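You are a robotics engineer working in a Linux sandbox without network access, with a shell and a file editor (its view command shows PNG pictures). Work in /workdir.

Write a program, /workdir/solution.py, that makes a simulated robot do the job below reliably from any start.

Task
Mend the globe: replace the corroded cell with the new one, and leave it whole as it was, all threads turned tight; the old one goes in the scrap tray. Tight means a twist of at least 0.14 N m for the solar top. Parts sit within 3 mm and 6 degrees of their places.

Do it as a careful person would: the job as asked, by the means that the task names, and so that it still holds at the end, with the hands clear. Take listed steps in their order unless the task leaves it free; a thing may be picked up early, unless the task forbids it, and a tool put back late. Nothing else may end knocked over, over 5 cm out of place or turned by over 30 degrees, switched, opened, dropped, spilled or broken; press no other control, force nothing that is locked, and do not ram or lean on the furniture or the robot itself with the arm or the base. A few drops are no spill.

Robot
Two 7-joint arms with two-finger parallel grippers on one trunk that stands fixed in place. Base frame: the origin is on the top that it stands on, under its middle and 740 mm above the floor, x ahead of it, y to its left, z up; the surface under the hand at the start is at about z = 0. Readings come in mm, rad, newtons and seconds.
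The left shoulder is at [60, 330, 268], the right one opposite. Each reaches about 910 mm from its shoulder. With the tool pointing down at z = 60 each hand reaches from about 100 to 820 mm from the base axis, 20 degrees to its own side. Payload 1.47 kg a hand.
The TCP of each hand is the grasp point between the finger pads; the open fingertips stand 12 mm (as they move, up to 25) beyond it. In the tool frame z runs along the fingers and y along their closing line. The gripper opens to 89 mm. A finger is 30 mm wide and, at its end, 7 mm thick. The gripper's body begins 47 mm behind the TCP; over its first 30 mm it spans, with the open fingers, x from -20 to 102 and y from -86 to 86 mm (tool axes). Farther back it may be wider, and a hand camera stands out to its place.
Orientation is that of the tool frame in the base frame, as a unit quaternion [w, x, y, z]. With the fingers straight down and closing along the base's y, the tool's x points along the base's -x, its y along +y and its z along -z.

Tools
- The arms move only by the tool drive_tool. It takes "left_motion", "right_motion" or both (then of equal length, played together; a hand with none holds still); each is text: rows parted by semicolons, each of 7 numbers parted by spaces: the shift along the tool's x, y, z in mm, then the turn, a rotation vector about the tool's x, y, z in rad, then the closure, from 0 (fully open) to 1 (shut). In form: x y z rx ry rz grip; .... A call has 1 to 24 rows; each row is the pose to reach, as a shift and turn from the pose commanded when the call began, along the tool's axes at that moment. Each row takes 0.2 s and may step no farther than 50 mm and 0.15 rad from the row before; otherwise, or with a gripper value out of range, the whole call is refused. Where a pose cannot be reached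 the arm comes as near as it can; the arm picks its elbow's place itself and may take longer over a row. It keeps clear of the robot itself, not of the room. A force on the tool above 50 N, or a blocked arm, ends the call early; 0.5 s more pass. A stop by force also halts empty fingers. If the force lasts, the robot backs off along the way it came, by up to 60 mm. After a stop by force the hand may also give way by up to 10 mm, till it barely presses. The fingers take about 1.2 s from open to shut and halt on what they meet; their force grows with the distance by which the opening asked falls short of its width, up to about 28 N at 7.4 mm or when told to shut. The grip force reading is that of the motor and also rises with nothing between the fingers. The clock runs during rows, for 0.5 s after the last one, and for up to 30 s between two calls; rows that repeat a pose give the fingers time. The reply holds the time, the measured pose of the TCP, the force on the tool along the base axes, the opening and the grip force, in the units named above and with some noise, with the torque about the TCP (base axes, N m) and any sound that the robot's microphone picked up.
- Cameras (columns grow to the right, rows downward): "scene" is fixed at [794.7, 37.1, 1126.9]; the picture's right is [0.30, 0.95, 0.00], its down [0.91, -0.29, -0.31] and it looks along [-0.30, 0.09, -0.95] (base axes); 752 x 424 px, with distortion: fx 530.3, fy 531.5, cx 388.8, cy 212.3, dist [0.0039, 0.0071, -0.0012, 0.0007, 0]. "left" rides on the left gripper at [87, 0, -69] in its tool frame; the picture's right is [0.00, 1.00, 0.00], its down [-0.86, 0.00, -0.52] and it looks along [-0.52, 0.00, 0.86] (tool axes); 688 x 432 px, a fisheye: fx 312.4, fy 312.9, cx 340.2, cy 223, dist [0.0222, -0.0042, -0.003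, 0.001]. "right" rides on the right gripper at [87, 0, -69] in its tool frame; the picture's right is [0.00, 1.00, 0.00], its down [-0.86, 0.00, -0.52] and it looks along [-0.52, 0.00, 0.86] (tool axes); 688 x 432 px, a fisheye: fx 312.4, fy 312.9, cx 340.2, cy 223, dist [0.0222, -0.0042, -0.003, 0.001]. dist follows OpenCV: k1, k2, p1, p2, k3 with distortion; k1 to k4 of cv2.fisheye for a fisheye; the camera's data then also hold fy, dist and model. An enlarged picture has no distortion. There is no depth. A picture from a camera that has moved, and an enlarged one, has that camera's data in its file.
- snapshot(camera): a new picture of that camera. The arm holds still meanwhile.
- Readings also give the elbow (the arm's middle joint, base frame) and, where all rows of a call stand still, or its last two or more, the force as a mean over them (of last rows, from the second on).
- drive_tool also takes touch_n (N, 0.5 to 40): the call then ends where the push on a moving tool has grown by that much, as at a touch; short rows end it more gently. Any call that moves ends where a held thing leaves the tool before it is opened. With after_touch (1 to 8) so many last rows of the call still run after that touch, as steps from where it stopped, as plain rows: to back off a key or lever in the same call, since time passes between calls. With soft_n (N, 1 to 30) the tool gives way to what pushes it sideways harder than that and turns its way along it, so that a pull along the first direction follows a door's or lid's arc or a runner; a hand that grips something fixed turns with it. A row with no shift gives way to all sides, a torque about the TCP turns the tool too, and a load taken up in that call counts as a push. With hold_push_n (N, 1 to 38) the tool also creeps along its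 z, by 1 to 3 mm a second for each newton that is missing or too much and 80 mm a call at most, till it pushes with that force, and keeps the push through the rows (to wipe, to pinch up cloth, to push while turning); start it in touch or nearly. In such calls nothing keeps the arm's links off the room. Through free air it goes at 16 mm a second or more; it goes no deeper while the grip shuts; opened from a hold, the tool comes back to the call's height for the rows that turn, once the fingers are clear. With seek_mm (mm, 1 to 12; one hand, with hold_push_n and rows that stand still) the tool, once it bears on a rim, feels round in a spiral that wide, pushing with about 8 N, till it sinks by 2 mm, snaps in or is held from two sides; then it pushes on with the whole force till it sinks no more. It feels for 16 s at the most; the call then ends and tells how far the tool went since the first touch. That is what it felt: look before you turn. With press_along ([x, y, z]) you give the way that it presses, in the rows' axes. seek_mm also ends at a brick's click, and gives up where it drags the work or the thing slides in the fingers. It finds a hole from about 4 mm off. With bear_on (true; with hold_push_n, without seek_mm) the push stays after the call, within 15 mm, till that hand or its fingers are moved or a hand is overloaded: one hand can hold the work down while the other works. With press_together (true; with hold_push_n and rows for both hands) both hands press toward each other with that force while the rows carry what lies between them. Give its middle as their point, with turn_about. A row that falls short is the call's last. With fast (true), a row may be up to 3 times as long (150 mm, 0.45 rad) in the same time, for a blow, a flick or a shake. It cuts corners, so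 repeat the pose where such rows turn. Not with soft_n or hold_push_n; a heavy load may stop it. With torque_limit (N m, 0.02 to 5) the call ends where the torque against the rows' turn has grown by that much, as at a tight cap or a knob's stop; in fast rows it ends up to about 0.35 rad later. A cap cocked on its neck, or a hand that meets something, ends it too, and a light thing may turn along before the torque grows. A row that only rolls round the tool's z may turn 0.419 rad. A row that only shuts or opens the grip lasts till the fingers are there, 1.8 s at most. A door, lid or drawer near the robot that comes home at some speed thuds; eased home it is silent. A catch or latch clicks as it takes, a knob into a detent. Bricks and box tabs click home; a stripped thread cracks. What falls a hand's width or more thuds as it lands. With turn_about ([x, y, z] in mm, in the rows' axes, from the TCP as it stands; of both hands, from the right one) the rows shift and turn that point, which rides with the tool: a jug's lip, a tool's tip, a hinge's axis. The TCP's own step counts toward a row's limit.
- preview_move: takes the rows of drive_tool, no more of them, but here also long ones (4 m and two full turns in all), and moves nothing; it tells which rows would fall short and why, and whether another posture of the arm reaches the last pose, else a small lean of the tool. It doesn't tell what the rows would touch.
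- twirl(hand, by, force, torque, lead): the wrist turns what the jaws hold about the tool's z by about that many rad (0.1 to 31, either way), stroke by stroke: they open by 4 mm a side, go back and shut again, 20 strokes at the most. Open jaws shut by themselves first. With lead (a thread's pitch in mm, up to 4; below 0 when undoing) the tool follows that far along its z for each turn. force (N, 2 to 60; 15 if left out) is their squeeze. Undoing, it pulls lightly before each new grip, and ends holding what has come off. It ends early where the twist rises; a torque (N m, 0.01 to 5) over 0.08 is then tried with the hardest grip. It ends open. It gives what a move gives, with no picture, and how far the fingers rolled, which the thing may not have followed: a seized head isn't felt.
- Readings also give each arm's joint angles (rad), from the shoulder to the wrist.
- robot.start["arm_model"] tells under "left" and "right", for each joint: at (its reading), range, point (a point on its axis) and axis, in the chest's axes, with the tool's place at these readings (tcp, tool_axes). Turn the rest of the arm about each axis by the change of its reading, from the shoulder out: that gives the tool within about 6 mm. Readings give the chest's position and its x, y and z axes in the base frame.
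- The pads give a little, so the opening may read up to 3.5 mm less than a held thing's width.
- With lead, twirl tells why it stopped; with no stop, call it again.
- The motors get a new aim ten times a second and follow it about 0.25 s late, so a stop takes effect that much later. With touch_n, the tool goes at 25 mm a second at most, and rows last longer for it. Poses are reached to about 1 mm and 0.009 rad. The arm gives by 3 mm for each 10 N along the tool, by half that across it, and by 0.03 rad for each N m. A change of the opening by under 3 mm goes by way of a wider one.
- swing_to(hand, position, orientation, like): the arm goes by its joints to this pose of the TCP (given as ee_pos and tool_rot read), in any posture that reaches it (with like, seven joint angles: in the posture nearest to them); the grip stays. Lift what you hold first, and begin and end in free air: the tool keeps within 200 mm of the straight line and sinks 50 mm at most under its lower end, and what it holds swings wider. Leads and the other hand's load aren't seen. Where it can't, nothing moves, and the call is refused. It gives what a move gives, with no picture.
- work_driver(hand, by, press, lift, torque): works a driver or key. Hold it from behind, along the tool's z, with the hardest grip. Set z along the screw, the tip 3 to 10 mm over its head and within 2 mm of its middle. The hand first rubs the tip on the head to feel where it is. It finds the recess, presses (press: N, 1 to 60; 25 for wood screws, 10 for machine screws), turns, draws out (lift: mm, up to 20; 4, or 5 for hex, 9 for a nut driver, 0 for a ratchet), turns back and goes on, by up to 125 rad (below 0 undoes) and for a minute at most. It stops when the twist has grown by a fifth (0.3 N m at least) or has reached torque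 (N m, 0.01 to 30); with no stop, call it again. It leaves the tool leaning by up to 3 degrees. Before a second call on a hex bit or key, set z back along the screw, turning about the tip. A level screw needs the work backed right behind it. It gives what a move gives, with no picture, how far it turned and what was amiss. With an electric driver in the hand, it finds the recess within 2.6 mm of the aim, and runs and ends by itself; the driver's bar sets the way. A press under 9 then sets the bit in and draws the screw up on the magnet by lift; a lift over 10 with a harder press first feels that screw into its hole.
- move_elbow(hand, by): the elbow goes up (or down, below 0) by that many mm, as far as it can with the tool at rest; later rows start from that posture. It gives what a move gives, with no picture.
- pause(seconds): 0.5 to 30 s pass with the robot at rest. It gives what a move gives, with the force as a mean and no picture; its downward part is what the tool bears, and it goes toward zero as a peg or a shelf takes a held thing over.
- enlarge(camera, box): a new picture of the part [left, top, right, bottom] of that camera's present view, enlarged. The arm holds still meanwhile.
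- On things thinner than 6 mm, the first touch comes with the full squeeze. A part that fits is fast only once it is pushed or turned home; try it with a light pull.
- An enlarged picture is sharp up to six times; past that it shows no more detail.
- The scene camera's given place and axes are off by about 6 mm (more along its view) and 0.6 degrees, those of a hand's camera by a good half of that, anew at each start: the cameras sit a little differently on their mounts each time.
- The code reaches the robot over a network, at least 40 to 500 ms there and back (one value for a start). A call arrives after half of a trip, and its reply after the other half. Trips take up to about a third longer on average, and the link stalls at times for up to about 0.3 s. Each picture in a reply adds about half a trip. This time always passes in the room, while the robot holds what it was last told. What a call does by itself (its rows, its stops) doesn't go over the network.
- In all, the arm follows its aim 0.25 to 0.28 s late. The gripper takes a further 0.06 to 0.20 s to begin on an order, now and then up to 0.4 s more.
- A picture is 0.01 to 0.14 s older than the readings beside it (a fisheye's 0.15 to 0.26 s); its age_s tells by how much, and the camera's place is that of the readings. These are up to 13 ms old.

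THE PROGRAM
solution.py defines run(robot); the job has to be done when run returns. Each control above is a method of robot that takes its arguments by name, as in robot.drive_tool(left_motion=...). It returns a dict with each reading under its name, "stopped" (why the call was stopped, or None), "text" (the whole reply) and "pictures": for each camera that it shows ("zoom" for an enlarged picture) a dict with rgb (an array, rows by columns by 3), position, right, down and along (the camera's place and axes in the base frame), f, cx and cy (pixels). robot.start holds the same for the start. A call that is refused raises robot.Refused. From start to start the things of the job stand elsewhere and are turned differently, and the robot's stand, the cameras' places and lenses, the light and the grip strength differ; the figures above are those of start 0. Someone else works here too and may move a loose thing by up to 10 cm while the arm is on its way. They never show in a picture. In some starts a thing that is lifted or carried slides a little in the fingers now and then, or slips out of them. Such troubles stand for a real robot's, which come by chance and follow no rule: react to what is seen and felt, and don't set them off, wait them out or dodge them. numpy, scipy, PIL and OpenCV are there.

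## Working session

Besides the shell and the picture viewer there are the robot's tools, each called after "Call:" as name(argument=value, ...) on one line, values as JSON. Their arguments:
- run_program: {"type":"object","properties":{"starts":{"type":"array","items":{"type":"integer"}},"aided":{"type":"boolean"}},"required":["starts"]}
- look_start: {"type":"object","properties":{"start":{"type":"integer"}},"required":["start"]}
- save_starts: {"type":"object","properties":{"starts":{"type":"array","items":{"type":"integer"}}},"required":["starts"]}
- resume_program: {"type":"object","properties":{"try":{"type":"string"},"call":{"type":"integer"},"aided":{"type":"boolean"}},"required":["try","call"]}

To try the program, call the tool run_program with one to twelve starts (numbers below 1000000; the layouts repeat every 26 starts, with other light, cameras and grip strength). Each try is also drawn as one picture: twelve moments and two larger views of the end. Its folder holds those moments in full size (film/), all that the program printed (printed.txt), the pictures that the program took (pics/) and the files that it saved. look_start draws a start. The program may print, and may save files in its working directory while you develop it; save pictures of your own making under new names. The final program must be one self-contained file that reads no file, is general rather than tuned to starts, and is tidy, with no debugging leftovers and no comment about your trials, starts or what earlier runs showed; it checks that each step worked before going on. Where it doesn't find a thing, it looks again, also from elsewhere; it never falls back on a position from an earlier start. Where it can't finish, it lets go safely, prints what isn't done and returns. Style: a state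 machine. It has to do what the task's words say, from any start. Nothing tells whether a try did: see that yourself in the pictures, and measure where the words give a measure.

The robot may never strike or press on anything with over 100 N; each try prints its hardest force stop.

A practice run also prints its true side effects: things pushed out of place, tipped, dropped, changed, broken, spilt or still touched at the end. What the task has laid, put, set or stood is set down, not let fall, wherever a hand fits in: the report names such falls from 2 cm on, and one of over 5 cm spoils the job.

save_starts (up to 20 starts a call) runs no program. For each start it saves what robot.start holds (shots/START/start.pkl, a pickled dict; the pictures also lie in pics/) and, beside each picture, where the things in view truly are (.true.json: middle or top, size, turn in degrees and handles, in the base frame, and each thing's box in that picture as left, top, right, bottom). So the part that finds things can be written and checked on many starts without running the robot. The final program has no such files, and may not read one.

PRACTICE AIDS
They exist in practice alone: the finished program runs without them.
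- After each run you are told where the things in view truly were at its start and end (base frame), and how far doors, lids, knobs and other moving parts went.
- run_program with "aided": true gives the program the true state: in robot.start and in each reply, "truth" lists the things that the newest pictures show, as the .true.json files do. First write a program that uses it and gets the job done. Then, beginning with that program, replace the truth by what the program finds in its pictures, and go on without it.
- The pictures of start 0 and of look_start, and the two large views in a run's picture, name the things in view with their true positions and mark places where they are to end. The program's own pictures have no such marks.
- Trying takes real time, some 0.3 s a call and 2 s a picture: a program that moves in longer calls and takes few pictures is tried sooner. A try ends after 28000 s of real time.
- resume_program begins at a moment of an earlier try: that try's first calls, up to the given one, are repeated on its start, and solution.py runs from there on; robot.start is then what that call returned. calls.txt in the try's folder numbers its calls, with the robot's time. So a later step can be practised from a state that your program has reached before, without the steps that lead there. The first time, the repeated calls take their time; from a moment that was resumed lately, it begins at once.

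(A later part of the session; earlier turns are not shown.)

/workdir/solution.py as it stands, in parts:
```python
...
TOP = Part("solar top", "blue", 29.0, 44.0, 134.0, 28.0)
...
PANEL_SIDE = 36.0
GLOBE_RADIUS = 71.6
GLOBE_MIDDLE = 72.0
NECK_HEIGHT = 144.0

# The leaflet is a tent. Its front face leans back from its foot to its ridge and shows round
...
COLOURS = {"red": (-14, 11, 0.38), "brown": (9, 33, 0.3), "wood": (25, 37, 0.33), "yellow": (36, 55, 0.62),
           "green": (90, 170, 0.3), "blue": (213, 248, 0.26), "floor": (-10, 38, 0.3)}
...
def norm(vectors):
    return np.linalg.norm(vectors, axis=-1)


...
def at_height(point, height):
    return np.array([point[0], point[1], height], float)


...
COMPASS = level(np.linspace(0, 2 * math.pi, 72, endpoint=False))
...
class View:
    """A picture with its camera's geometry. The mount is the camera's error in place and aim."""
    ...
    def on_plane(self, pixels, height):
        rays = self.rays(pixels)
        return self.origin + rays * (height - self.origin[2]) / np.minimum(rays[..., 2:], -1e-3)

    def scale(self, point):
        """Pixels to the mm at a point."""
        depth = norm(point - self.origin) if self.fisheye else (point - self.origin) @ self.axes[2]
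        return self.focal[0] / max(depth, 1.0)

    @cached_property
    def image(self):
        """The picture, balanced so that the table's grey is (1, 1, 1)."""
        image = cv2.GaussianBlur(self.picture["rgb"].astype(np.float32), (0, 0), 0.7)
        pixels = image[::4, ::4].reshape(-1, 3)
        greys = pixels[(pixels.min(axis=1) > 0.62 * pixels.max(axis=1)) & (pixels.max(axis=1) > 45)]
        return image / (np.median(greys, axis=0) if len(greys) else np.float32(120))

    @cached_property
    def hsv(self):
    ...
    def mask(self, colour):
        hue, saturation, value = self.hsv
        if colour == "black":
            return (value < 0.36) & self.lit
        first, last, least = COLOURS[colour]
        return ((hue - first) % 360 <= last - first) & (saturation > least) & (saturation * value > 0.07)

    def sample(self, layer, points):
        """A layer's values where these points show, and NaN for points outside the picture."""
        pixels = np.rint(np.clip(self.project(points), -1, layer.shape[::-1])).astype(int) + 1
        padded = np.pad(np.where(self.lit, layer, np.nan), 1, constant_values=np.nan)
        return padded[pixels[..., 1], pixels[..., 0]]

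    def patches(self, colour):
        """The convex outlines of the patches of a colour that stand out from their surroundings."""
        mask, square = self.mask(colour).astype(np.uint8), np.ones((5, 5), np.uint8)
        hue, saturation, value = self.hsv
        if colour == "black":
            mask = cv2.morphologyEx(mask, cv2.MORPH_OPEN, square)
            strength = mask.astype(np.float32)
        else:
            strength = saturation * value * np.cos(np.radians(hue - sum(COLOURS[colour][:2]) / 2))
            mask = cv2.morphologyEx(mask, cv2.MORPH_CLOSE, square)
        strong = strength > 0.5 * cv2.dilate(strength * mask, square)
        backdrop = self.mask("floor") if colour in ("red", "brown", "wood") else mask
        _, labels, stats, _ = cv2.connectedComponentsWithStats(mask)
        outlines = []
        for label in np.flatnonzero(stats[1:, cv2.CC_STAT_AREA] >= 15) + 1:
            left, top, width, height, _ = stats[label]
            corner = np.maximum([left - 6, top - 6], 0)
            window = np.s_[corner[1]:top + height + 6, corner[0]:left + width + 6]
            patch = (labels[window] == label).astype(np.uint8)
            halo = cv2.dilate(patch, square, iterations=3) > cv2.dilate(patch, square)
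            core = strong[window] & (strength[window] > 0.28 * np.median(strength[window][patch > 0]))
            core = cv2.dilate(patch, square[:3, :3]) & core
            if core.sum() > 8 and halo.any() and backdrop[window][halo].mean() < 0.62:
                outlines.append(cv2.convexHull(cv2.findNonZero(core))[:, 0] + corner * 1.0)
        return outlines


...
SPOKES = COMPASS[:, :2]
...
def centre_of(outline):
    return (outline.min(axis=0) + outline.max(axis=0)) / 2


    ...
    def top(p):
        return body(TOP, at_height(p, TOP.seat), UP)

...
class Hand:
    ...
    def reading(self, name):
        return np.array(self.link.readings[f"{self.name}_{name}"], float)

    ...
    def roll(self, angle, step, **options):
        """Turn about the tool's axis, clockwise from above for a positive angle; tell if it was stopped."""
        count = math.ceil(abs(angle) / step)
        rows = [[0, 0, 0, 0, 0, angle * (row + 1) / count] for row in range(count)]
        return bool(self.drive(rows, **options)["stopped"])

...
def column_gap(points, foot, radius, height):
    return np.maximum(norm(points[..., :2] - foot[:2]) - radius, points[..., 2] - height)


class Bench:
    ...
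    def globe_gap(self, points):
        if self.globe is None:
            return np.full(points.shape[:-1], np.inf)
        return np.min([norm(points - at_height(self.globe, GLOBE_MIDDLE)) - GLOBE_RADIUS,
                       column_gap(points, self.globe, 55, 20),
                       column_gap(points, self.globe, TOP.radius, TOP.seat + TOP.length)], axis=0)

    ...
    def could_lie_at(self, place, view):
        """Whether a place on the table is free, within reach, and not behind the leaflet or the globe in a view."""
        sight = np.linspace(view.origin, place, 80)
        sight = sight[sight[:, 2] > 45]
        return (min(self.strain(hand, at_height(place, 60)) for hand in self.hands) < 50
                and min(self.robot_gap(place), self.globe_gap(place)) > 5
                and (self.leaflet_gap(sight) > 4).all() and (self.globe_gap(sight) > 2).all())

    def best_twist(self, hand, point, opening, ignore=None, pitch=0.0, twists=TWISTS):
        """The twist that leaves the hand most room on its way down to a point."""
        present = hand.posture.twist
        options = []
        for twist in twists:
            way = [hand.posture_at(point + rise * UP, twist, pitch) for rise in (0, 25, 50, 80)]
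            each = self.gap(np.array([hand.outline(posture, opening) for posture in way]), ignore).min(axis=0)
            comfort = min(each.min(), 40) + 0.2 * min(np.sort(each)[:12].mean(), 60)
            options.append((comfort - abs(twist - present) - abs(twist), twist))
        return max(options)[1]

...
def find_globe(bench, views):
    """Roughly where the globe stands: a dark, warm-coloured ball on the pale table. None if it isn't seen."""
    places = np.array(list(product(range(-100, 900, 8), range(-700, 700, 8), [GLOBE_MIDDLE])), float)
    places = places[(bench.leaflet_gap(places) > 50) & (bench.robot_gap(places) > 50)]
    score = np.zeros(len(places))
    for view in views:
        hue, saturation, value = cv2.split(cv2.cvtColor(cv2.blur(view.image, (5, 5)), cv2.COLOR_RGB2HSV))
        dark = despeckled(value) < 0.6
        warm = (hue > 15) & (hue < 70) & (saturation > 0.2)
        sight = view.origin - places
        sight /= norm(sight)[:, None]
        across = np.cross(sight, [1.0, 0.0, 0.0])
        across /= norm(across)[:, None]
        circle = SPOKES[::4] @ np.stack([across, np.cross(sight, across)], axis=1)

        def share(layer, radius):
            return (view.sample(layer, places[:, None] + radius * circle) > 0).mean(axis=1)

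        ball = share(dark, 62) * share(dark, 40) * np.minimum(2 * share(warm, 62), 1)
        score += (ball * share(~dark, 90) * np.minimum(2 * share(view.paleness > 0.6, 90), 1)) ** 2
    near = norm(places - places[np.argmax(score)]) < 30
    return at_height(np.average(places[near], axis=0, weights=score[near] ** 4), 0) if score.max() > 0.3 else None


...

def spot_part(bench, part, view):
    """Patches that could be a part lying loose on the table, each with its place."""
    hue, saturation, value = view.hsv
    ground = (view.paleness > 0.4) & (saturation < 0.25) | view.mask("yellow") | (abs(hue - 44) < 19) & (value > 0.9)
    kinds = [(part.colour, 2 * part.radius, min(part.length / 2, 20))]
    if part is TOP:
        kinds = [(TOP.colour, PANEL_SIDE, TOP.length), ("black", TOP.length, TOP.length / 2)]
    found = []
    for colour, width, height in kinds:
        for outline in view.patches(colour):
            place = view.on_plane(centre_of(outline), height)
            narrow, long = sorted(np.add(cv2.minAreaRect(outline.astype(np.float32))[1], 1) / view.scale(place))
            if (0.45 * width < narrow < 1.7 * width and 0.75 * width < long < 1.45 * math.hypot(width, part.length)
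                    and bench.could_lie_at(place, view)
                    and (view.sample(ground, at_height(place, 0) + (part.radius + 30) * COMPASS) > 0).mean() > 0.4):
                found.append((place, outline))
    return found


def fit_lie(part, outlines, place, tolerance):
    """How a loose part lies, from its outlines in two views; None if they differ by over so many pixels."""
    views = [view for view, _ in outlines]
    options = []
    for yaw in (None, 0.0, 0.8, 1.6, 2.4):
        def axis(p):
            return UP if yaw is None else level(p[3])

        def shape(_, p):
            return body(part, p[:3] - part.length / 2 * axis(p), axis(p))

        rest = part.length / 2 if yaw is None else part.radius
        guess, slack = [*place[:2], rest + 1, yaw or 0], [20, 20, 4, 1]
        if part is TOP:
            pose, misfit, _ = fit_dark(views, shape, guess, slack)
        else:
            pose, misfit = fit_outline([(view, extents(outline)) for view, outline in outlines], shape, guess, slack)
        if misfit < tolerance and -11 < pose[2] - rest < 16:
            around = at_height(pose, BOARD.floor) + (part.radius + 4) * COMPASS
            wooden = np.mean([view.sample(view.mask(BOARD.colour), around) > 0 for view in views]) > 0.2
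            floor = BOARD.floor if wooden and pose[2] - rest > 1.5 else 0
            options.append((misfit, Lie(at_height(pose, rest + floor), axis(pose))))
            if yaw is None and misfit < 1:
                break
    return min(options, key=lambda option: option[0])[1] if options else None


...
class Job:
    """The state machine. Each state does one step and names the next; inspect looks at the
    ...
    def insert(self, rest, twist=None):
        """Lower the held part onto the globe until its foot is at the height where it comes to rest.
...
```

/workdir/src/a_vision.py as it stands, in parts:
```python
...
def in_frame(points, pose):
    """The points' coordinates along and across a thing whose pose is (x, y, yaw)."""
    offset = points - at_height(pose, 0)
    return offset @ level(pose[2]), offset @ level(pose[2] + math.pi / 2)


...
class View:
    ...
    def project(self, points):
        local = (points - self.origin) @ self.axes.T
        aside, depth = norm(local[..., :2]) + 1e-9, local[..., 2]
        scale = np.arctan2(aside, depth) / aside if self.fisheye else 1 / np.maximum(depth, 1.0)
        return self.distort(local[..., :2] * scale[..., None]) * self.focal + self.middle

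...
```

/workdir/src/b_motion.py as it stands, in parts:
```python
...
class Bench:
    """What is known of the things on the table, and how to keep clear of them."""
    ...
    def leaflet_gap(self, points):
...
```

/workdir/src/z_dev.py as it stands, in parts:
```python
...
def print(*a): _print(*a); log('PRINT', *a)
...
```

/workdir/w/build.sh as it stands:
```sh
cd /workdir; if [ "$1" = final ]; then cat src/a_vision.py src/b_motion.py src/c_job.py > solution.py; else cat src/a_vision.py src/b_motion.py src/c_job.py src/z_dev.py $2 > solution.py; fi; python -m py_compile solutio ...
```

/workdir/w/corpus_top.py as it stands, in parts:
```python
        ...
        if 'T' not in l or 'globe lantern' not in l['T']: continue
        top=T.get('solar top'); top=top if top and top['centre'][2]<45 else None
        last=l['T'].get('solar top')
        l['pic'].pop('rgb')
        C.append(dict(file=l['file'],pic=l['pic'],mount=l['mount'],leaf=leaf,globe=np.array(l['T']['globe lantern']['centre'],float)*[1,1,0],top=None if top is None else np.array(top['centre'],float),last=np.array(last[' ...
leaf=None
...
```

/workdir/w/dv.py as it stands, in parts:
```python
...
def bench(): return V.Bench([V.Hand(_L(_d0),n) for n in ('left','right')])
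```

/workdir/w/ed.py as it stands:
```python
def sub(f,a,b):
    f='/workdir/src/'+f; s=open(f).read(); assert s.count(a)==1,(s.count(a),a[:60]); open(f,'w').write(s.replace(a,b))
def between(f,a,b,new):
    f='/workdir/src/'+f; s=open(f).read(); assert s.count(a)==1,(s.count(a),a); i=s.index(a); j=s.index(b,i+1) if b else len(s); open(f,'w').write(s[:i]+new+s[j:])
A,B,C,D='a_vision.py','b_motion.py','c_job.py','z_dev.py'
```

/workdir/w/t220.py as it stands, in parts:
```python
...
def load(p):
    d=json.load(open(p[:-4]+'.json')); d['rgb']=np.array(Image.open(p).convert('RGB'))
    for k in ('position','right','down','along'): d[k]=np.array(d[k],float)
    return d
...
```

```bash
cd /workdir && python - <<'E'
import sys; sys.path.insert(0,'w')
from ed import *
sub(A,'''        if colour == "black":
            return (value < 0.36) & self.lit
''','')
sub(A,'''        mask, square = self.mask(colour).astype(np.uint8), np.ones((5, 5), np.uint8)
        hue, saturation, value = self.hsv
        if colour == "black":
            mask = cv2.morphologyEx(mask, cv2.MORPH_OPEN, square)
            strength = mask.astype(np.float32)
        else:
            strength = saturation * value * np.cos(np.radians(hue - sum(COLOURS[colour][:2]) / 2))
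            mask = cv2.morphologyEx(mask, cv2.MORPH_CLOSE, square)
''','''        square = np.ones((5, 5), np.uint8)
        mask = cv2.morphologyEx(self.mask(colour).astype(np.uint8), cv2.MORPH_CLOSE, square)
        hue, saturation, value = self.hsv
        strength = saturation * value * np.cos(np.radians(hue - sum(COLOURS[colour][:2]) / 2))
''')
sub(A,'''    @cached_property
    def image(self):''','''    def facing_circles(self, places):
        """For each place, the points of a unit circle that faces the camera."""
        sight = self.origin - places
        sight /= norm(sight)[:, None]
        across = np.cross(sight, [1.0, 0.0, 0.0])
        across /= norm(across)[:, None]
        return COMPASS[::4, :2] @ np.stack([across, np.cross(sight, across)], axis=1)

    def misses_globe(self, points, axis):
        """Whether the lines of sight to these points pass by the globe's ball and foot."""
        sight = (points - self.origin) / norm(points - self.origin)[..., None]
        return ((norm(np.cross(at_height(axis, GLOBE_MIDDLE) - self.origin, sight)) > GLOBE_RADIUS + 3)
                & (norm(np.cross(at_height(axis, 10) - self.origin, sight)) > GLOBE_FOOT + 3))

    @cached_property
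    def image(self):''')
sub(A,'GLOBE_MIDDLE = 72.0\n','GLOBE_MIDDLE = 72.0\nGLOBE_FOOT = 55.0\n')
sub(B,'column_gap(points, self.globe, 55, 20)','column_gap(points, self.globe, GLOBE_FOOT, 20)')
sub(C,'''        sight = view.origin - places
        sight /= norm(sight)[:, None]
        across = np.cross(sight, [1.0, 0.0, 0.0])
        across /= norm(across)[:, None]
        circle = SPOKES[::4] @ np.stack([across, np.cross(sight, across)], axis=1)

        def share(layer, radius):
            return (view.sample(layer, places[:, None] + radius * circle) > 0).mean(axis=1)
''','''        circles = view.facing_circles(places)

        def share(layer, radius):
            return (view.sample(layer, places[:, None] + radius * circles) > 0).mean(axis=1)
''')
between(C,'def spot_part(','def fit_lie(','''def spot_coloured(part, view):
    """Patches with the colour and size of a part on the table, or of the top's panel, each with its place."""
    width, height = (PANEL_SIDE, TOP.length) if part is TOP else (2 * part.radius, min(part.length / 2, 20))
    for outline in view.patches(part.colour):
        place = view.on_plane(centre_of(outline), height)
        narrow, long = sorted(np.add(cv2.minAreaRect(outline.astype(np.float32))[1], 1) / view.scale(place))
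        if 0.45 * width < narrow < 1.7 * width and 0.75 * width < long < 1.45 * math.hypot(width, part.length):
            yield place, outline


def spot_dark(globe, view):
    """Places at which something of the solar top's size is darker than all round it but the globe."""
    _, saturation, value = view.hsv
    places = np.stack(np.meshgrid(np.arange(-100, 900, 4.0), np.arange(-700, 700, 4.0), 24), axis=-1).reshape(-1, 3)
    places = places[(view.sample(value, places) < 0.7) & (view.sample(saturation * value, places) < 0.15)]
    circles = view.facing_circles(places)
    inner, outer = (view.sample(value, places[:, None] + radius * circles) for radius in (20, 42))
    shown = view.misses_globe(places[:, None] + 42 * circles, globe) & np.isfinite(inner + outer)
    contrast = np.where(shown, np.minimum(outer / (inner + 0.02), 2), 0)
    score = ((contrast > 1.4) + 0.05 * contrast).sum(axis=1) / np.maximum(shown.sum(axis=1), 10)
    while len(score) and score.max() > 0.9:
        place = places[np.argmax(score)]
        score[norm(places - place) < 50] = 0
        yield place, None


def spot_part(bench, part, view):
    """The places at which a part could be lying loose on the table, each with its coloured outline, if any."""
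    hue, saturation, value = view.hsv
    ground = (view.paleness > 0.4) & (saturation < 0.25) | view.mask("yellow") | (abs(hue - 44) < 19) & (value > 0.9)
    spots = [*spot_coloured(part, view), *(spot_dark(bench.globe, view) if part is TOP else [])]
    return [(place, outline) for place, outline in spots if bench.could_lie_at(place, view)
            and (view.sample(ground, at_height(place, 0) + (part.radius + 30) * COMPASS) > 0).mean() > 0.4]


''')
E
sh w/build.sh final; cat > w/t_top.py <<'E'
import sys; sys.path.insert(0,'/workdir'); sys.path.insert(0,'/workdir/w')
import pickle, numpy as np, time, importlib.util, collections
from PIL import Image
def mod(p):
    s=importlib.util.spec_from_file_location('m',p); m=importlib.util.module_from_spec(s); s.loader.exec_module(m); return m
S=mod(sys.argv[1]); step=int(sys.argv[2])
class R: pass
C=pickle.load(open('w/corpus_top.pkl','rb')); out=[]; J={}
for c in C[::step]+[c for c in C if c['start']==220 or (c['tilt'] or 0)>30][1::max(step//2,1)]:
    k=c['start']%26
    if k not in J:
        r=R(); r.start=pickle.load(open(f'shots/{k}/start.pkl','rb')); J[k]=S.Job(r)
    b=J[k].bench; b.globe=c['globe']; b.leaflet=c['leaf']
    pic=dict(c['pic']); pic['rgb']=np.array(Image.open(c['file']).convert('RGB'))
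    v=S.View(pic,c['mount']); v.hsv; t=time.time(); f=[p for p,_ in S.spot_part(b,S.TOP,v)]; t=time.time()-t
    out.append((c,f,t))
pickle.dump(out,open(sys.argv[3],'wb'))
N=collections.Counter()
for c,f,t in out:
    kind=('220' if c['start']==220 else 'none' if c['top'] is None else 'lying' if c['tilt']>30 else 'stand', 'scene' if 'scene' in c['file'] else 'hand')
    ref=c['top'] if c['top'] is not None else c['last']
    hit=[ref is not None and np.linalg.norm((p-ref)[:2])<35 for p in f]
    N[kind,'n']+=1; N[kind,'hit']+=any(hit); N[kind,'false']+=sum(not h for h in hit)
for k in sorted({k for k,_ in N}): print(k,N[k,'n'],'hit',N[k,'hit'],'false',N[k,'false'])
print('time',np.mean([t for _,_,t in out]),max(t for _,_,t in out))
E
(python w/t_top.py w/final_035.py 4 w/top_old.pkl > w/o1.txt 2>&1 &) ; python w/t_top.py solution.py 4 w/top_new.pkl; sleep 3; echo OLD; cat w/o1.txt
```

```text
1563 solution.py
('220', 'hand') 71 hit 44 false 40
('220', 'scene') 37 hit 36 false 151
('lying', 'hand') 113 hit 12 false 90
('lying', 'scene') 58 hit 2 false 93
('none', 'hand') 137 hit 1 false 60
('none', 'scene') 18 hit 0 false 19
('stand', 'hand') 240 hit 137 false 234
('stand', 'scene') 24 hit 17 false 23
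time 0.25386469651088334 0.8009076118469238
OLD
('220', 'hand') 71 hit 23 false 4
('220', 'scene') 37 hit 13 false 92
('lying', 'hand') 113 hit 12 false 26
('lying', 'scene') 58 hit 2 false 61
('none', 'hand') 137 hit 1 false 13
('none', 'scene') 18 hit 0 false 10
('stand', 'hand') 240 hit 149 false 21
('stand', 'scene') 24 hit 17 false 24
time 0.09927116355786693 0.19660687446594238
```

```bash
cd /workdir && cat > w/v_top.py <<'E'
import sys; sys.path.insert(0,'/workdir')
import pickle, numpy as np, cv2, random, solution as S
from PIL import Image
out=pickle.load(open(sys.argv[1],'rb')); mode=sys.argv[2]; tiles=[]; items=[]
for c,f,t in out:
    ref=c['top'] if c['top'] is not None else c['last']
    hit=[ref is not None and np.linalg.norm((p-ref)[:2])<35 for p in f]
    if mode=='false': items+=[(c,p) for p,h in zip(f,hit) if not h]
    elif c['top'] is not None and not any(hit): items.append((c,c['top']))
random.seed(1); random.shuffle(items)
for c,T in items:
    pic=dict(c['pic']); pic['rgb']=np.array(Image.open(c['file']).convert('RGB')); v=S.View(pic,c['mount']); u=v.project(T); r=110*v.scale(T)
    if mode!='false' and not (np.isfinite(v.sample(v.paleness,T)) and v.misses_globe(T,c['globe'])): continue
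    M=np.array([[64/r,0,64-64/r*u[0]],[0,64/r,64-64/r*u[1]]]); a=cv2.warpAffine(pic['rgb'],M,(128,128))
    cv2.circle(a,(64,64),int(42*64/110),(255,0,0),1)
    cv2.putText(a,f"{c['start']} {c['file'].split('/')[-1][:5]} {T[2]:.0f}",(2,12),0,0.4,(255,255,0)); tiles.append(a)
    if len(tiles)==80: break
while len(tiles)%10: tiles.append(tiles[0]*0)
Image.fromarray(np.vstack([np.hstack(tiles[i:i+10]) for i in range(0,len(tiles),10)])).save('w/v_top.png'); print(len(items))
E
python w/v_top.py w/top_new.pkl false
```

```text
710
```

View /workdir/w/v_top.png

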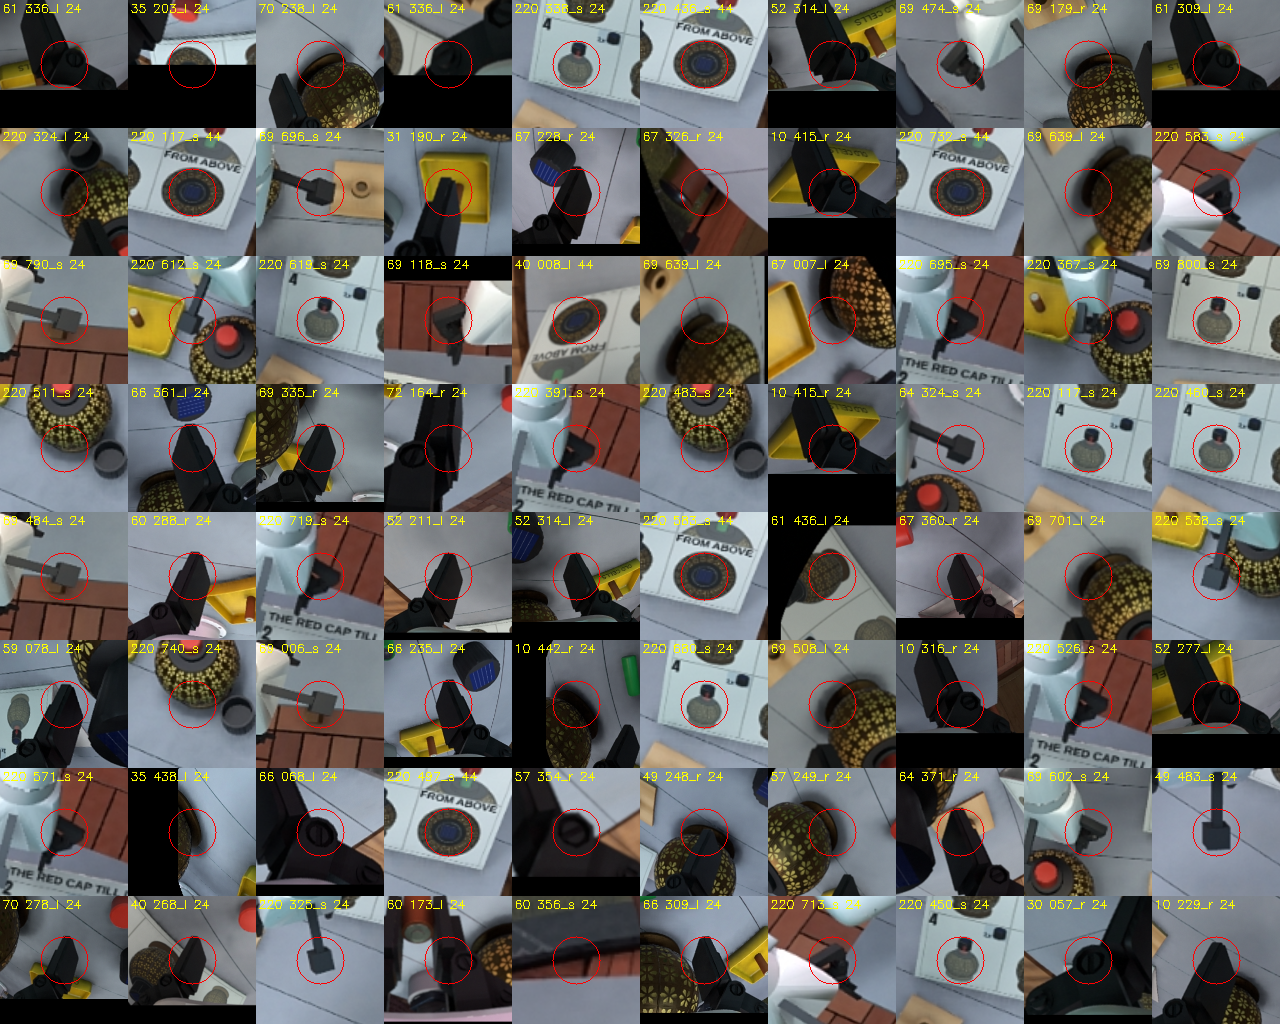

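```bash
cd /workdir && python - <<'E'
import sys; sys.path.insert(0,'w')
import glob,re,numpy as np,util,pickle, solution as S
for d in sorted(glob.glob('runs/03[0-4]_*')):
    try: log=open(d+'/log.txt').read()
    except: continue
    m=re.search(r'leaf=\[([^\]]*)\]',log); s=int(d.split('start')[1])
    _,T=util.load(s%26); t=T.get('globe lantern leaflet')
    if not m: print(d,'none',t and t['c']); continue
    p=np.array(m.group(1).split(),float)
    if t:
        a,b=S.in_frame(t['c'],p); print(d[5:],s%26,'across %.0f back %.0f dyaw %.0f'%(a,b,(np.degrees(p[2])-t['turn']+90)%180-90 if 'turn' in t else 0), end=' | ')
print(t)
E
```

```text
032_start124 20 across -13 back 89 dyaw 0 | 032_start129 25 across 1 back 93 dyaw 0 | 032_start130 0 across -3 back 98 dyaw 0 | 032_start133 3 across -22 back 109 dyaw 0 | 032_start136 6 across 13 back 95 dyaw 0 | 032_start137 7 across 15 back 90 dyaw 0 | 033_start136 6 across 13 back 95 dyaw 0 | 033_start138 8 across 19 back 89 dyaw 0 | 033_start144 14 across 8 back 92 dyaw 0 | 033_start162 6 across 6 back 97 dyaw 0 | 033_start170 14 across -19 back 109 dyaw 0 | 033_start188 6 across 4 back 101 dyaw 0 | 034_start139 9 across -1 back 98 dyaw 0 | 034_start140 10 across 10 back 103 dyaw 0 | 034_start142 12 across -5 back 97 dyaw 0 | 034_start143 13 across 7 back 97 dyaw 0 | 034_start145 15 across 9 back 97 dyaw 0 | 034_start147 17 across -1 back 95 dyaw 0 | 034_start149 19 across 9 back 99 dyaw 0 | 034_start150 20 across -1 back 99 dyaw 0 | None
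```

```bash
cd /workdir && python - <<'E'
import sys; sys.path.insert(0,'w')
import pickle,numpy as np, solution as S, util
from PIL import Image
np.set_printoptions(precision=1,suppress=True,linewidth=200)
out=pickle.load(open('w/top_new.pkl','rb'))
print([ (k,v) for k,v in util.load(12)[1]['globe lantern leaflet'].items()])
n=0
for c,f,t in out:
    if c['start']==220 and 'scene' in c['file']:
        n+=1
        if n>2: break
        b=S.Bench([]); b.leaflet=c['leaf']; print(c['leaf'],np.degrees(c['leaf'][2]))
        for p in f:
            sight=np.linspace(c['pic']['position'],p,80); g=b.leaflet_gap(sight)
            print(p,S.in_frame(p,b.leaflet),np.c_[sight[-6:,2],g[-6:]].ravel())
E
```

```text
[('name', 'globe lantern leaflet'), ('centre', [365.0, 488.0, 133.0]), ('size', [420.0, 193.0, 265.0]), ('yaw', 55.0), ('tilt', 0), ('foot_top_z', [0.0, 265.0]), ('box', [428, 129, 722, 418]), ('c', array([365., 488., 133.]))]
[446.8 436.2   0.9] 54.4309905374282
[499.2 553.4  44. ] (np.float64(125.85429441680331), np.float64(25.536292799268868)) [130.2  70.  113.   55.4  95.7  40.8  78.5  26.2  61.2  11.6  44.   -2.9]
[392.  92.  24.] (np.float64(-311.85385005112323), np.float64(-155.64014973101095)) [111.5 212.9  94.  200.3  76.5 187.7  59.  175.   41.5 162.4  24.  149.7]
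[532. 360.  24.] (np.float64(-12.422862242627396), np.float64(-113.62725242520254)) [111.5 177.8  94.  164.7  76.5 151.6  59.  138.5  41.5 125.4  24.  112.2]
[  56. -560.   24.] (np.float64(-1037.64627723366), np.float64(-261.58991445223336)) [111.5 767.   94.  779.1  76.5 791.2  59.  803.4  41.5 815.5  24.  827.6]
[404. 276.  24.] (np.float64(-155.2052000963119), np.float64(-58.3714473271289)) [111.5 131.6  94.  117.9  76.5 104.2  59.   90.4  41.5  76.7  24.   62.9]
[446.8 436.2   0.9] 54.4309905374282
[499.2 553.4  44. ] (np.float64(125.85429441680331), np.float64(25.536292799268868)) [130.2  70.  113.   55.4  95.7  40.8  78.5  26.2  61.2  11.6  44.   -2.9]
[392.  92.  24.] (np.float64(-311.85385005112323), np.float64(-155.64014973101095)) [111.5 212.9  94.  200.3  76.5 187.7  59.  175.   41.5 162.4  24.  149.7]
[164. 648.  24.] (np.float64(7.781426214003073), np.float64(353.23438310288543)) [111.5 126.8  94.  134.8  76.5 142.7  59.  150.6  41.5 158.6  24.  166.5]
[340. 332.  24.] (np.float64(-146.8816495537955), np.float64(26.261397989368504)) [111.5  60.9  94.   46.2  76.5  31.5  59.   16.8  41.5   2.1  24.  -12.6]
[176. 128.  24.] (np.float64(-408.21443920290466), np.float64(40.9981905241936)) [111.5 177.4  94.  181.5  76.5 185.7  59.  189.9  41.5 194.   24.  198.2]
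[208.  -4.  24.] (np.float64(-496.97142697225775), np.float64(-61.813273438298964)) [111.5 260.5  94.  265.8  76.5 271.1  59.  276.4  41.5 281.7  24.  287. ]
```

```bash
cd /workdir && python - <<'E'
import sys; sys.path.insert(0,'w')
from ed import *
between(A,'    def misses_globe(','    @cached_property\n    def image','''    def sees_past(self, balls, points):
        """Whether the lines of sight to these points miss all the balls, each given as (middle, radius)."""
        sight = (points - self.origin) / norm(points - self.origin)[..., None]
        offsets = [(middle - self.origin, radius) for middle, radius in balls]
        return np.all([(norm(np.cross(offset, sight)) > radius) | (sight @ offset < radius)
                       for offset, radius in offsets], axis=0)

''')
sub(B,'''        sight = np.linspace(view.origin, place, 80)
        sight = sight[sight[:, 2] > 45]
''','''        sight = np.linspace(view.origin, view.on_plane(view.project(place), 35), 100)
''')
sub(B,'''    def best_twist(self''','''    def dark_things(self):
        """Balls, each as (middle, radius), that cover the globe, the fingers and the hands' cameras."""
        balls = [(at_height(self.globe, GLOBE_MIDDLE), GLOBE_RADIUS + 3), (at_height(self.globe, 10), GLOBE_FOOT + 3)]
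        for hand in self.hands:
            half = hand.reading("grip_width") / 2
            fingers = [((0, side * (half + out), z), radius)
                       for side in (-1, 1) for out, z, radius in ((3, 2, 17), (6, -18, 17), (14, -42, 22))]
            balls += [(hand.position + hand.axes @ point, radius) for point, radius in [*fingers, ((95, 0, -82), 30)]]
        return balls

    def best_twist(self''')
between(C,'def spot_dark(','def spot_part(','''def spot_dark(bench, view):
    """Places at which something of the solar top's size is darker than the table all round it."""
    _, saturation, value = view.hsv
    screens = bench.dark_things()
    places = np.stack(np.meshgrid(np.arange(-100, 900, 4.0), np.arange(-700, 700, 4.0), 24), axis=-1).reshape(-1, 3)
    places = places[(view.sample(value, places) < 0.7) & (view.sample(saturation * value, places) < 0.15)]
    places = places[view.sees_past(screens, places) & (bench.globe_gap(places) > TOP.radius - 5)]
    inner, outer = (places[:, None] + radius * view.facing_circles(places) for radius in (20, 42))
    contrast = np.minimum(view.sample(value, outer) / (view.sample(value, inner) + 0.02), 2)
    shown = view.sees_past(screens, outer) & np.isfinite(contrast)
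    score = np.where(shown, (contrast > 1.4) + 0.05 * contrast, 0).sum(axis=1) / np.maximum(shown.sum(axis=1), 10)
    while len(score) and score.max() > 0.9:
        place = places[np.argmax(score)]
        score[norm(places - place) < 50] = 0
        yield place, None


''')
sub(C,'spot_dark(bench.globe, view)','spot_dark(bench, view)')
s=open('w/corpus_top.py').read()
s=s.replace("who=l.get('who'),","who=l.get('who'),now=l.get('now'),").replace("who=[],","who=[],now=None,")
open('w/corpus_top.py','w').write(s)
s=open('w/t_top.py').read()
s=s.replace("    pic=dict(c['pic'])","""    J[k].link.readings.update(c['now'] or {})
    if not c['now']:
        if c['start']!=220: continue
        for h in ('left','right'): J[k].link.readings[h+'_ee_pos']=[-500,0,2000]; J[k].link.readings[h+'_grip_width']=89
        cam=c['file'].split('_')[-1][:-4]
        if cam!='scene':
            p=c['pic']; A=np.array([p['right'],p['down'],p['along']]).T@np.array([[0,1,0],[-.856,0,-.517],[-.517,0,.856]])
            J[k].link.readings[cam+'_ee_pos']=p['position']-A@[87,0,-69]; J[k].link.readings[cam+'_tool_rot']=np.roll(S.Rotation.from_matrix(A).as_quat(),1)
    pic=dict(c['pic'])""")
open('w/t_top.py','w').write(s)
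s=open('w/v_top.py').read().replace("v.misses_globe(T,c['globe'])","v.sees_past([(c['globe']+[0,0,72],72)],T)")
open('w/v_top.py','w').write(s)
E
python w/corpus_top.py; sh w/build.sh final; (python w/t_top.py w/final_035.py 4 w/top_old.pkl > w/o1.txt 2>&1 &) ; python w/t_top.py solution.py 4 w/top_new.pkl; sleep 3; echo OLD; cat w/o1.txt; python w/v_top.py w/top_new.pkl false
```

```text
2052 1447
1574 solution.py
('220', 'hand') 71 hit 44 false 11
('220', 'scene') 37 hit 36 false 69
('lying', 'hand') 113 hit 12 false 4
('lying', 'scene') 58 hit 2 false 2
('none', 'hand') 137 hit 1 false 2
('none', 'scene') 18 hit 0 false 13
('stand', 'hand') 240 hit 134 false 32
('stand', 'scene') 24 hit 16 false 8
time 0.2550585457793621 0.8949129581451416
OLD
('220', 'hand') 71 hit 23 false 4
('220', 'scene') 37 hit 13 false 92
('lying', 'hand') 113 hit 12 false 26
('lying', 'scene') 58 hit 2 false 61
('none', 'hand') 137 hit 1 false 13
('none', 'scene') 18 hit 0 false 10
('stand', 'hand') 240 hit 149 false 21
('stand', 'scene') 24 hit 17 false 24
time 0.10282094294157273 0.19533848762512207
141
```

View /workdir/w/v_top.png

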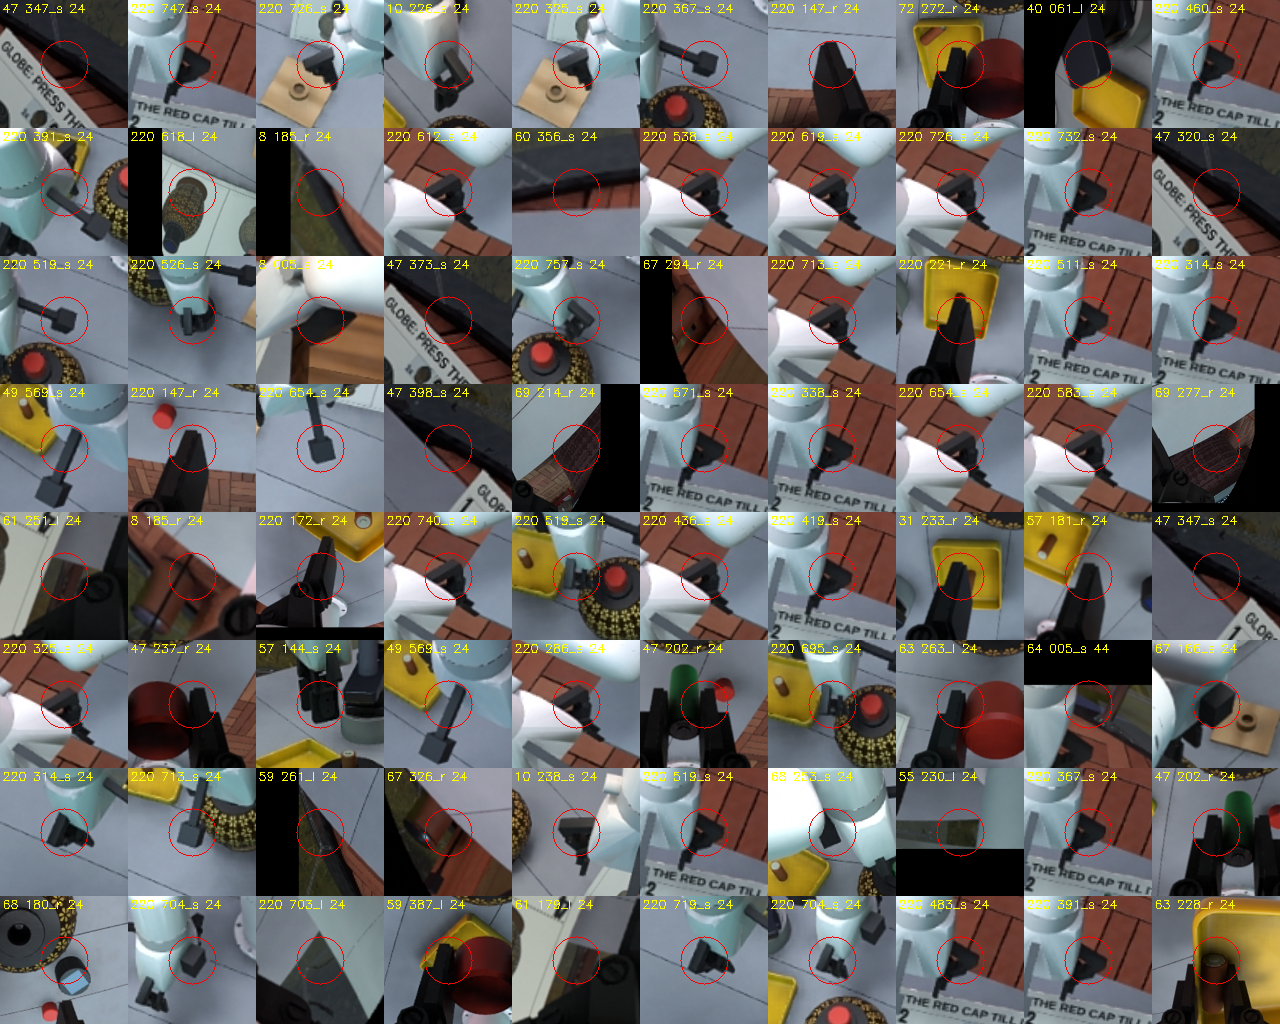

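```bash
cd /workdir && python w/v_top.py w/top_new.pkl miss
```

```text
299
```

View /workdir/w/v_top.png

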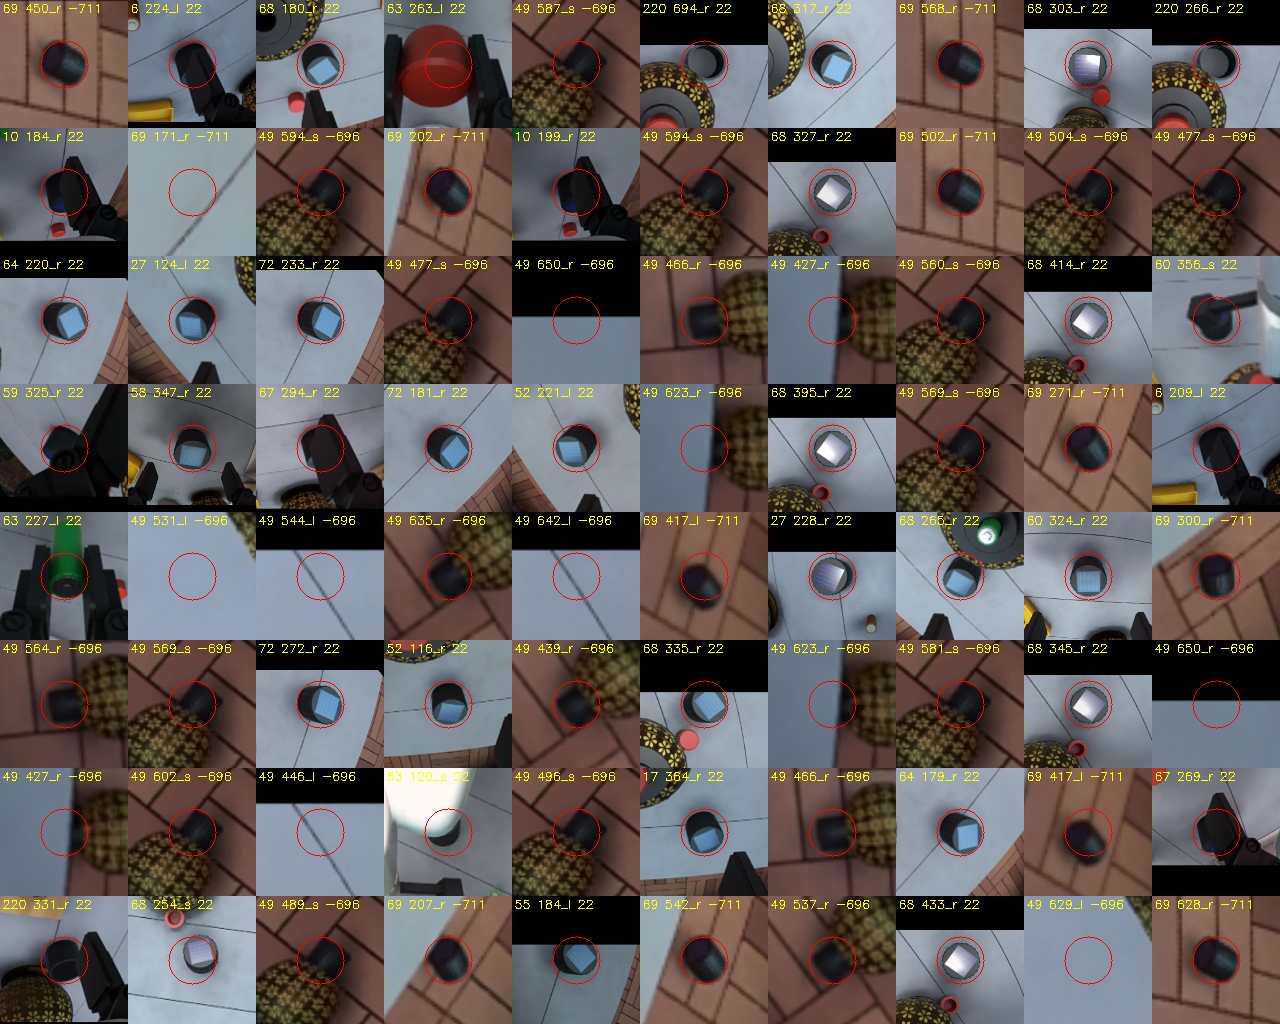

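```bash
cd /workdir && python - <<'E'
import sys; sys.path.insert(0,'w')
from ed import *
between(C,'def spot_dark(','def spot_part(','''def spot_dark(bench, view):
    """Places at which a rim of the solar top's size is darker than the table all round it."""
    _, saturation, value = view.hsv
    screens = bench.dark_things()
    places = np.dstack(np.meshgrid(np.arange(-100, 900, 4.0), np.arange(-700, 700, 4.0), 24))
    dark = view.sample((value < 0.7) & (saturation * value < 0.15), places) > 0
    places = places[cv2.blur(dark * 1.0, (15, 15)) > 0.25]
    places = places[view.sees_past(screens, places) & (bench.globe_gap(places) > TOP.radius - 5)]
    circles = view.facing_circles(places)
    rim = np.min([view.sample(value, places[:, None] + radius * circles) for radius in (20, 24, 27, 30)], axis=0)
    around = places[:, None] + 42 * circles
    contrast = np.minimum(view.sample(value, around) / (rim + 0.02), 2)
    shown = view.sees_past(screens, around) & np.isfinite(contrast)
    score = np.where(shown, (contrast > 1.4) + 0.05 * contrast, 0).sum(axis=1) / np.maximum(shown.sum(axis=1), 10)
    while len(score) and score.max() > 0.95:
        near = norm(places - places[np.argmax(score)]) < 50
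        yield places[near & (score > score.max() - 0.02)].mean(axis=0), None
        score[near] = 0


''')
s=open('w/corpus_top.py').read().replace("top['centre'][2]<45","0<top['centre'][2]<45")
open('w/corpus_top.py','w').write(s)
s=open('w/t_top.py').read().replace("print('time'","e=[min(np.linalg.norm((p-c['top'])[:2]) for p in f) for c,f,t in out if f and c['top'] is not None]; print('err',np.percentile([x for x in e if x<35],[50,90,99]))\nprint('time'")
open('w/t_top.py','w').write(s)
E
python w/corpus_top.py; sh w/build.sh final; (python w/t_top.py w/final_035.py 3 w/top_old.pkl > w/o1.txt 2>&1 &) ; python w/t_top.py solution.py 3 w/top_new.pkl; sleep 3; echo OLD; cat w/o1.txt; python w/v_top.py w/top_new.pkl false; cp w/v_top.png w/v_top_f.png;  python w/v_top.py w/top_new.pkl miss
```

```text
2052 1246
1577 solution.py
('220', 'hand') 124 hit 81 false 16
('220', 'scene') 68 hit 66 false 107
('lying', 'hand') 26 hit 16 false 1
('lying', 'scene') 7 hit 7 false 0
('none', 'hand') 228 hit 1 false 14
('none', 'scene') 42 hit 0 false 9
('stand', 'hand') 337 hit 231 false 41
('stand', 'scene') 20 hit 19 false 5
err [ 3.60555128 20.75150597 22.61063106]
time 0.31198818806751233 1.4513001441955566
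OLD
('220', 'hand') 124 hit 45 false 8
('220', 'scene') 68 hit 22 false 171
('lying', 'hand') 26 hit 16 false 2
('lying', 'scene') 7 hit 3 false 4
('none', 'hand') 228 hit 1 false 36
('none', 'scene') 42 hit 0 false 37
('stand', 'hand') 337 hit 219 false 30
('stand', 'scene') 20 hit 17 false 19
err [ 3.73584077 20.82573657 27.88665141]
time 0.08934486891742044 0.15362954139709473
193
162
```

View /workdir/w/v_top.png

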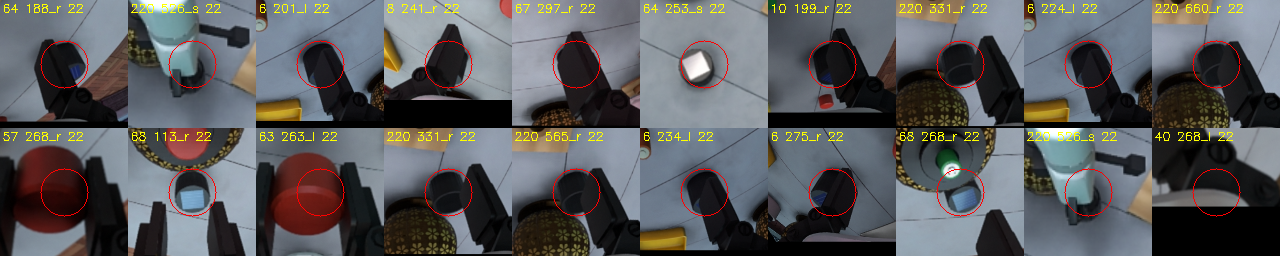

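View /workdir/w/v_top_f.png

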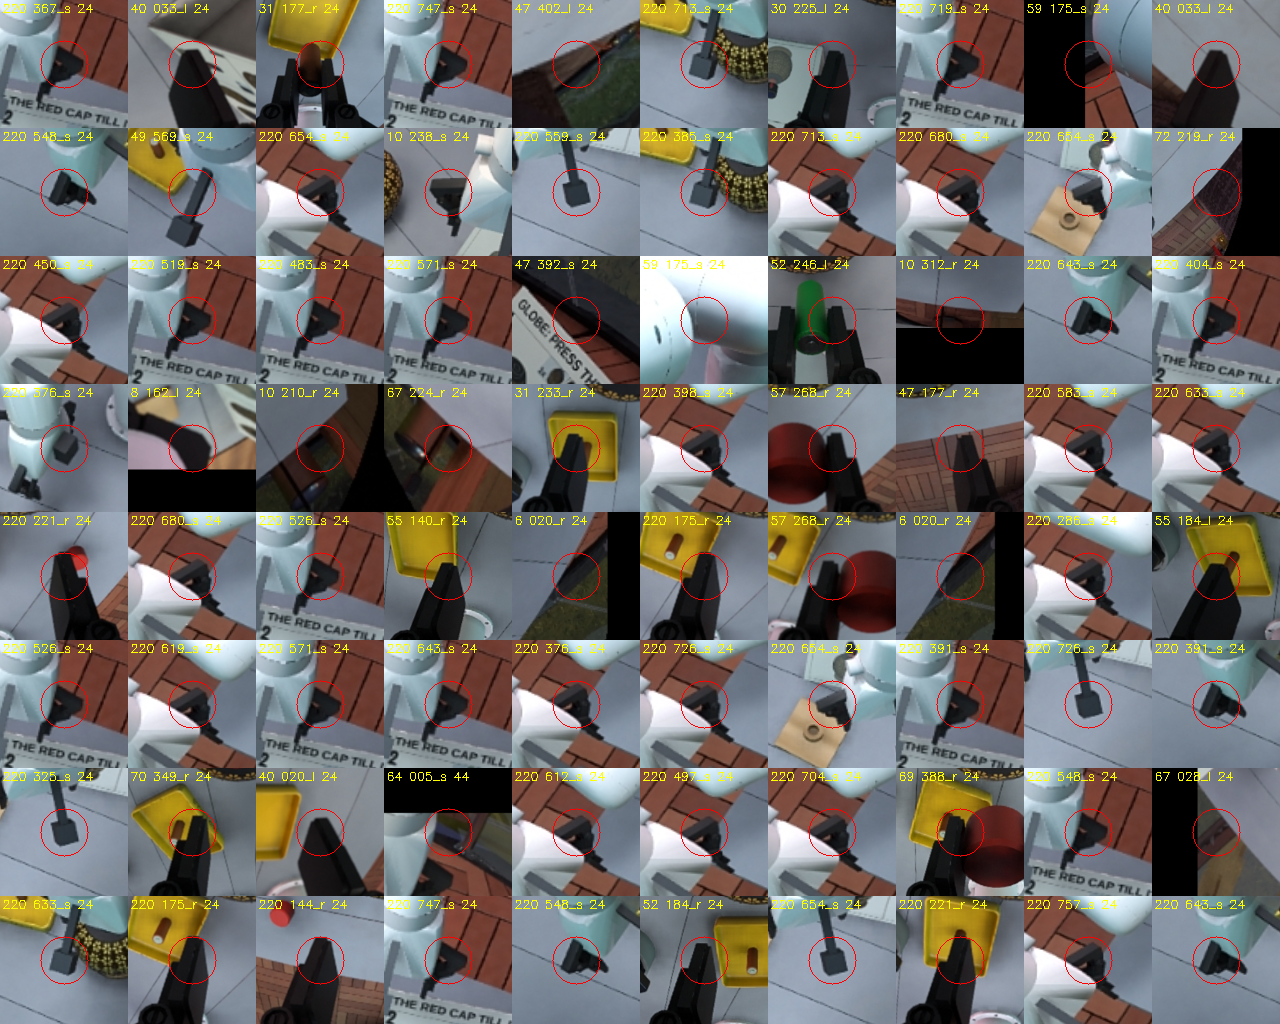

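```bash
cd /workdir && python - <<'E'
import sys; sys.path.insert(0,'w')
from ed import *
between(B,'            fingers = [((0, side','        return balls','''            fingers = [((0, side * (half + out), z), radius) for side in (-1, 1)
                       for out, z, radius in ((3, 12, 17), (4, -6, 17), (10, -26, 20), (18, -46, 24))]
            balls += [(hand.position + hand.axes @ point, radius) for point, radius in [*fingers, ((95, 0, -82), 30)]]
''')
E
sh w/build.sh final; python w/t_top.py solution.py 3 w/top_new.pkl; sh w/build.sh dev
```

```text
1577 solution.py
('220', 'hand') 124 hit 80 false 16
('220', 'scene') 68 hit 66 false 107
('lying', 'hand') 26 hit 16 false 1
('lying', 'scene') 7 hit 7 false 0
('none', 'hand') 228 hit 1 false 5
('none', 'scene') 42 hit 0 false 7
('stand', 'hand') 337 hit 226 false 13
('stand', 'scene') 20 hit 19 false 6
err [ 3.60555128 20.75150597 22.38539096]
time 0.31189259173164907 1.141833782196045
1634 solution.py
```

Call:
run_program(starts=[220])

```text
start 220: the program ran to its end; ended at 635 s after 337 calls; force stops 0; side effects: none; picture: runs/038_start220/film.png
truly, at the start (base frame, mm): globe lantern middle [284.0, 69.0, 72.0], turned 25.0 degrees; new cell middle [411.0, 195.0, 33.0], turned -123.0 degrees; solar top middle [284.0, 69.0, 156.0], turned 25.0 degrees; scrap tray top [129.0, -61.0, 4.0], turned 54.0 degrees; globe lantern leaflet middle [365.0, 488.0, 133.0], turned 55.0 degrees; cell board middle [423.0, 239.0, 12.0], turned 40.0 degrees
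truly, at the end (base frame, mm): globe lantern middle [284.0, 70.0, 72.0], turned 25.0 degrees; new cell middle [284.0, 70.0, 139.0], turned -117.0 degrees; solar top middle [284.0, 70.0, 156.0], turned -42.0 degrees; corroded cell middle [130.0, -62.0, 29.0], turned -8.0 degrees; scrap tray top [129.0, -61.0, 4.0], turned 54.0 degrees; globe lantern leaflet middle [365.0, 488.0, 133.0], turned 55.0 degrees; cell board middle [423.0, 239.0, 12.0], turned 40.0 degrees
The globe is mended: new cell in, cap clicked home, top tight, old cell in the tray.
```

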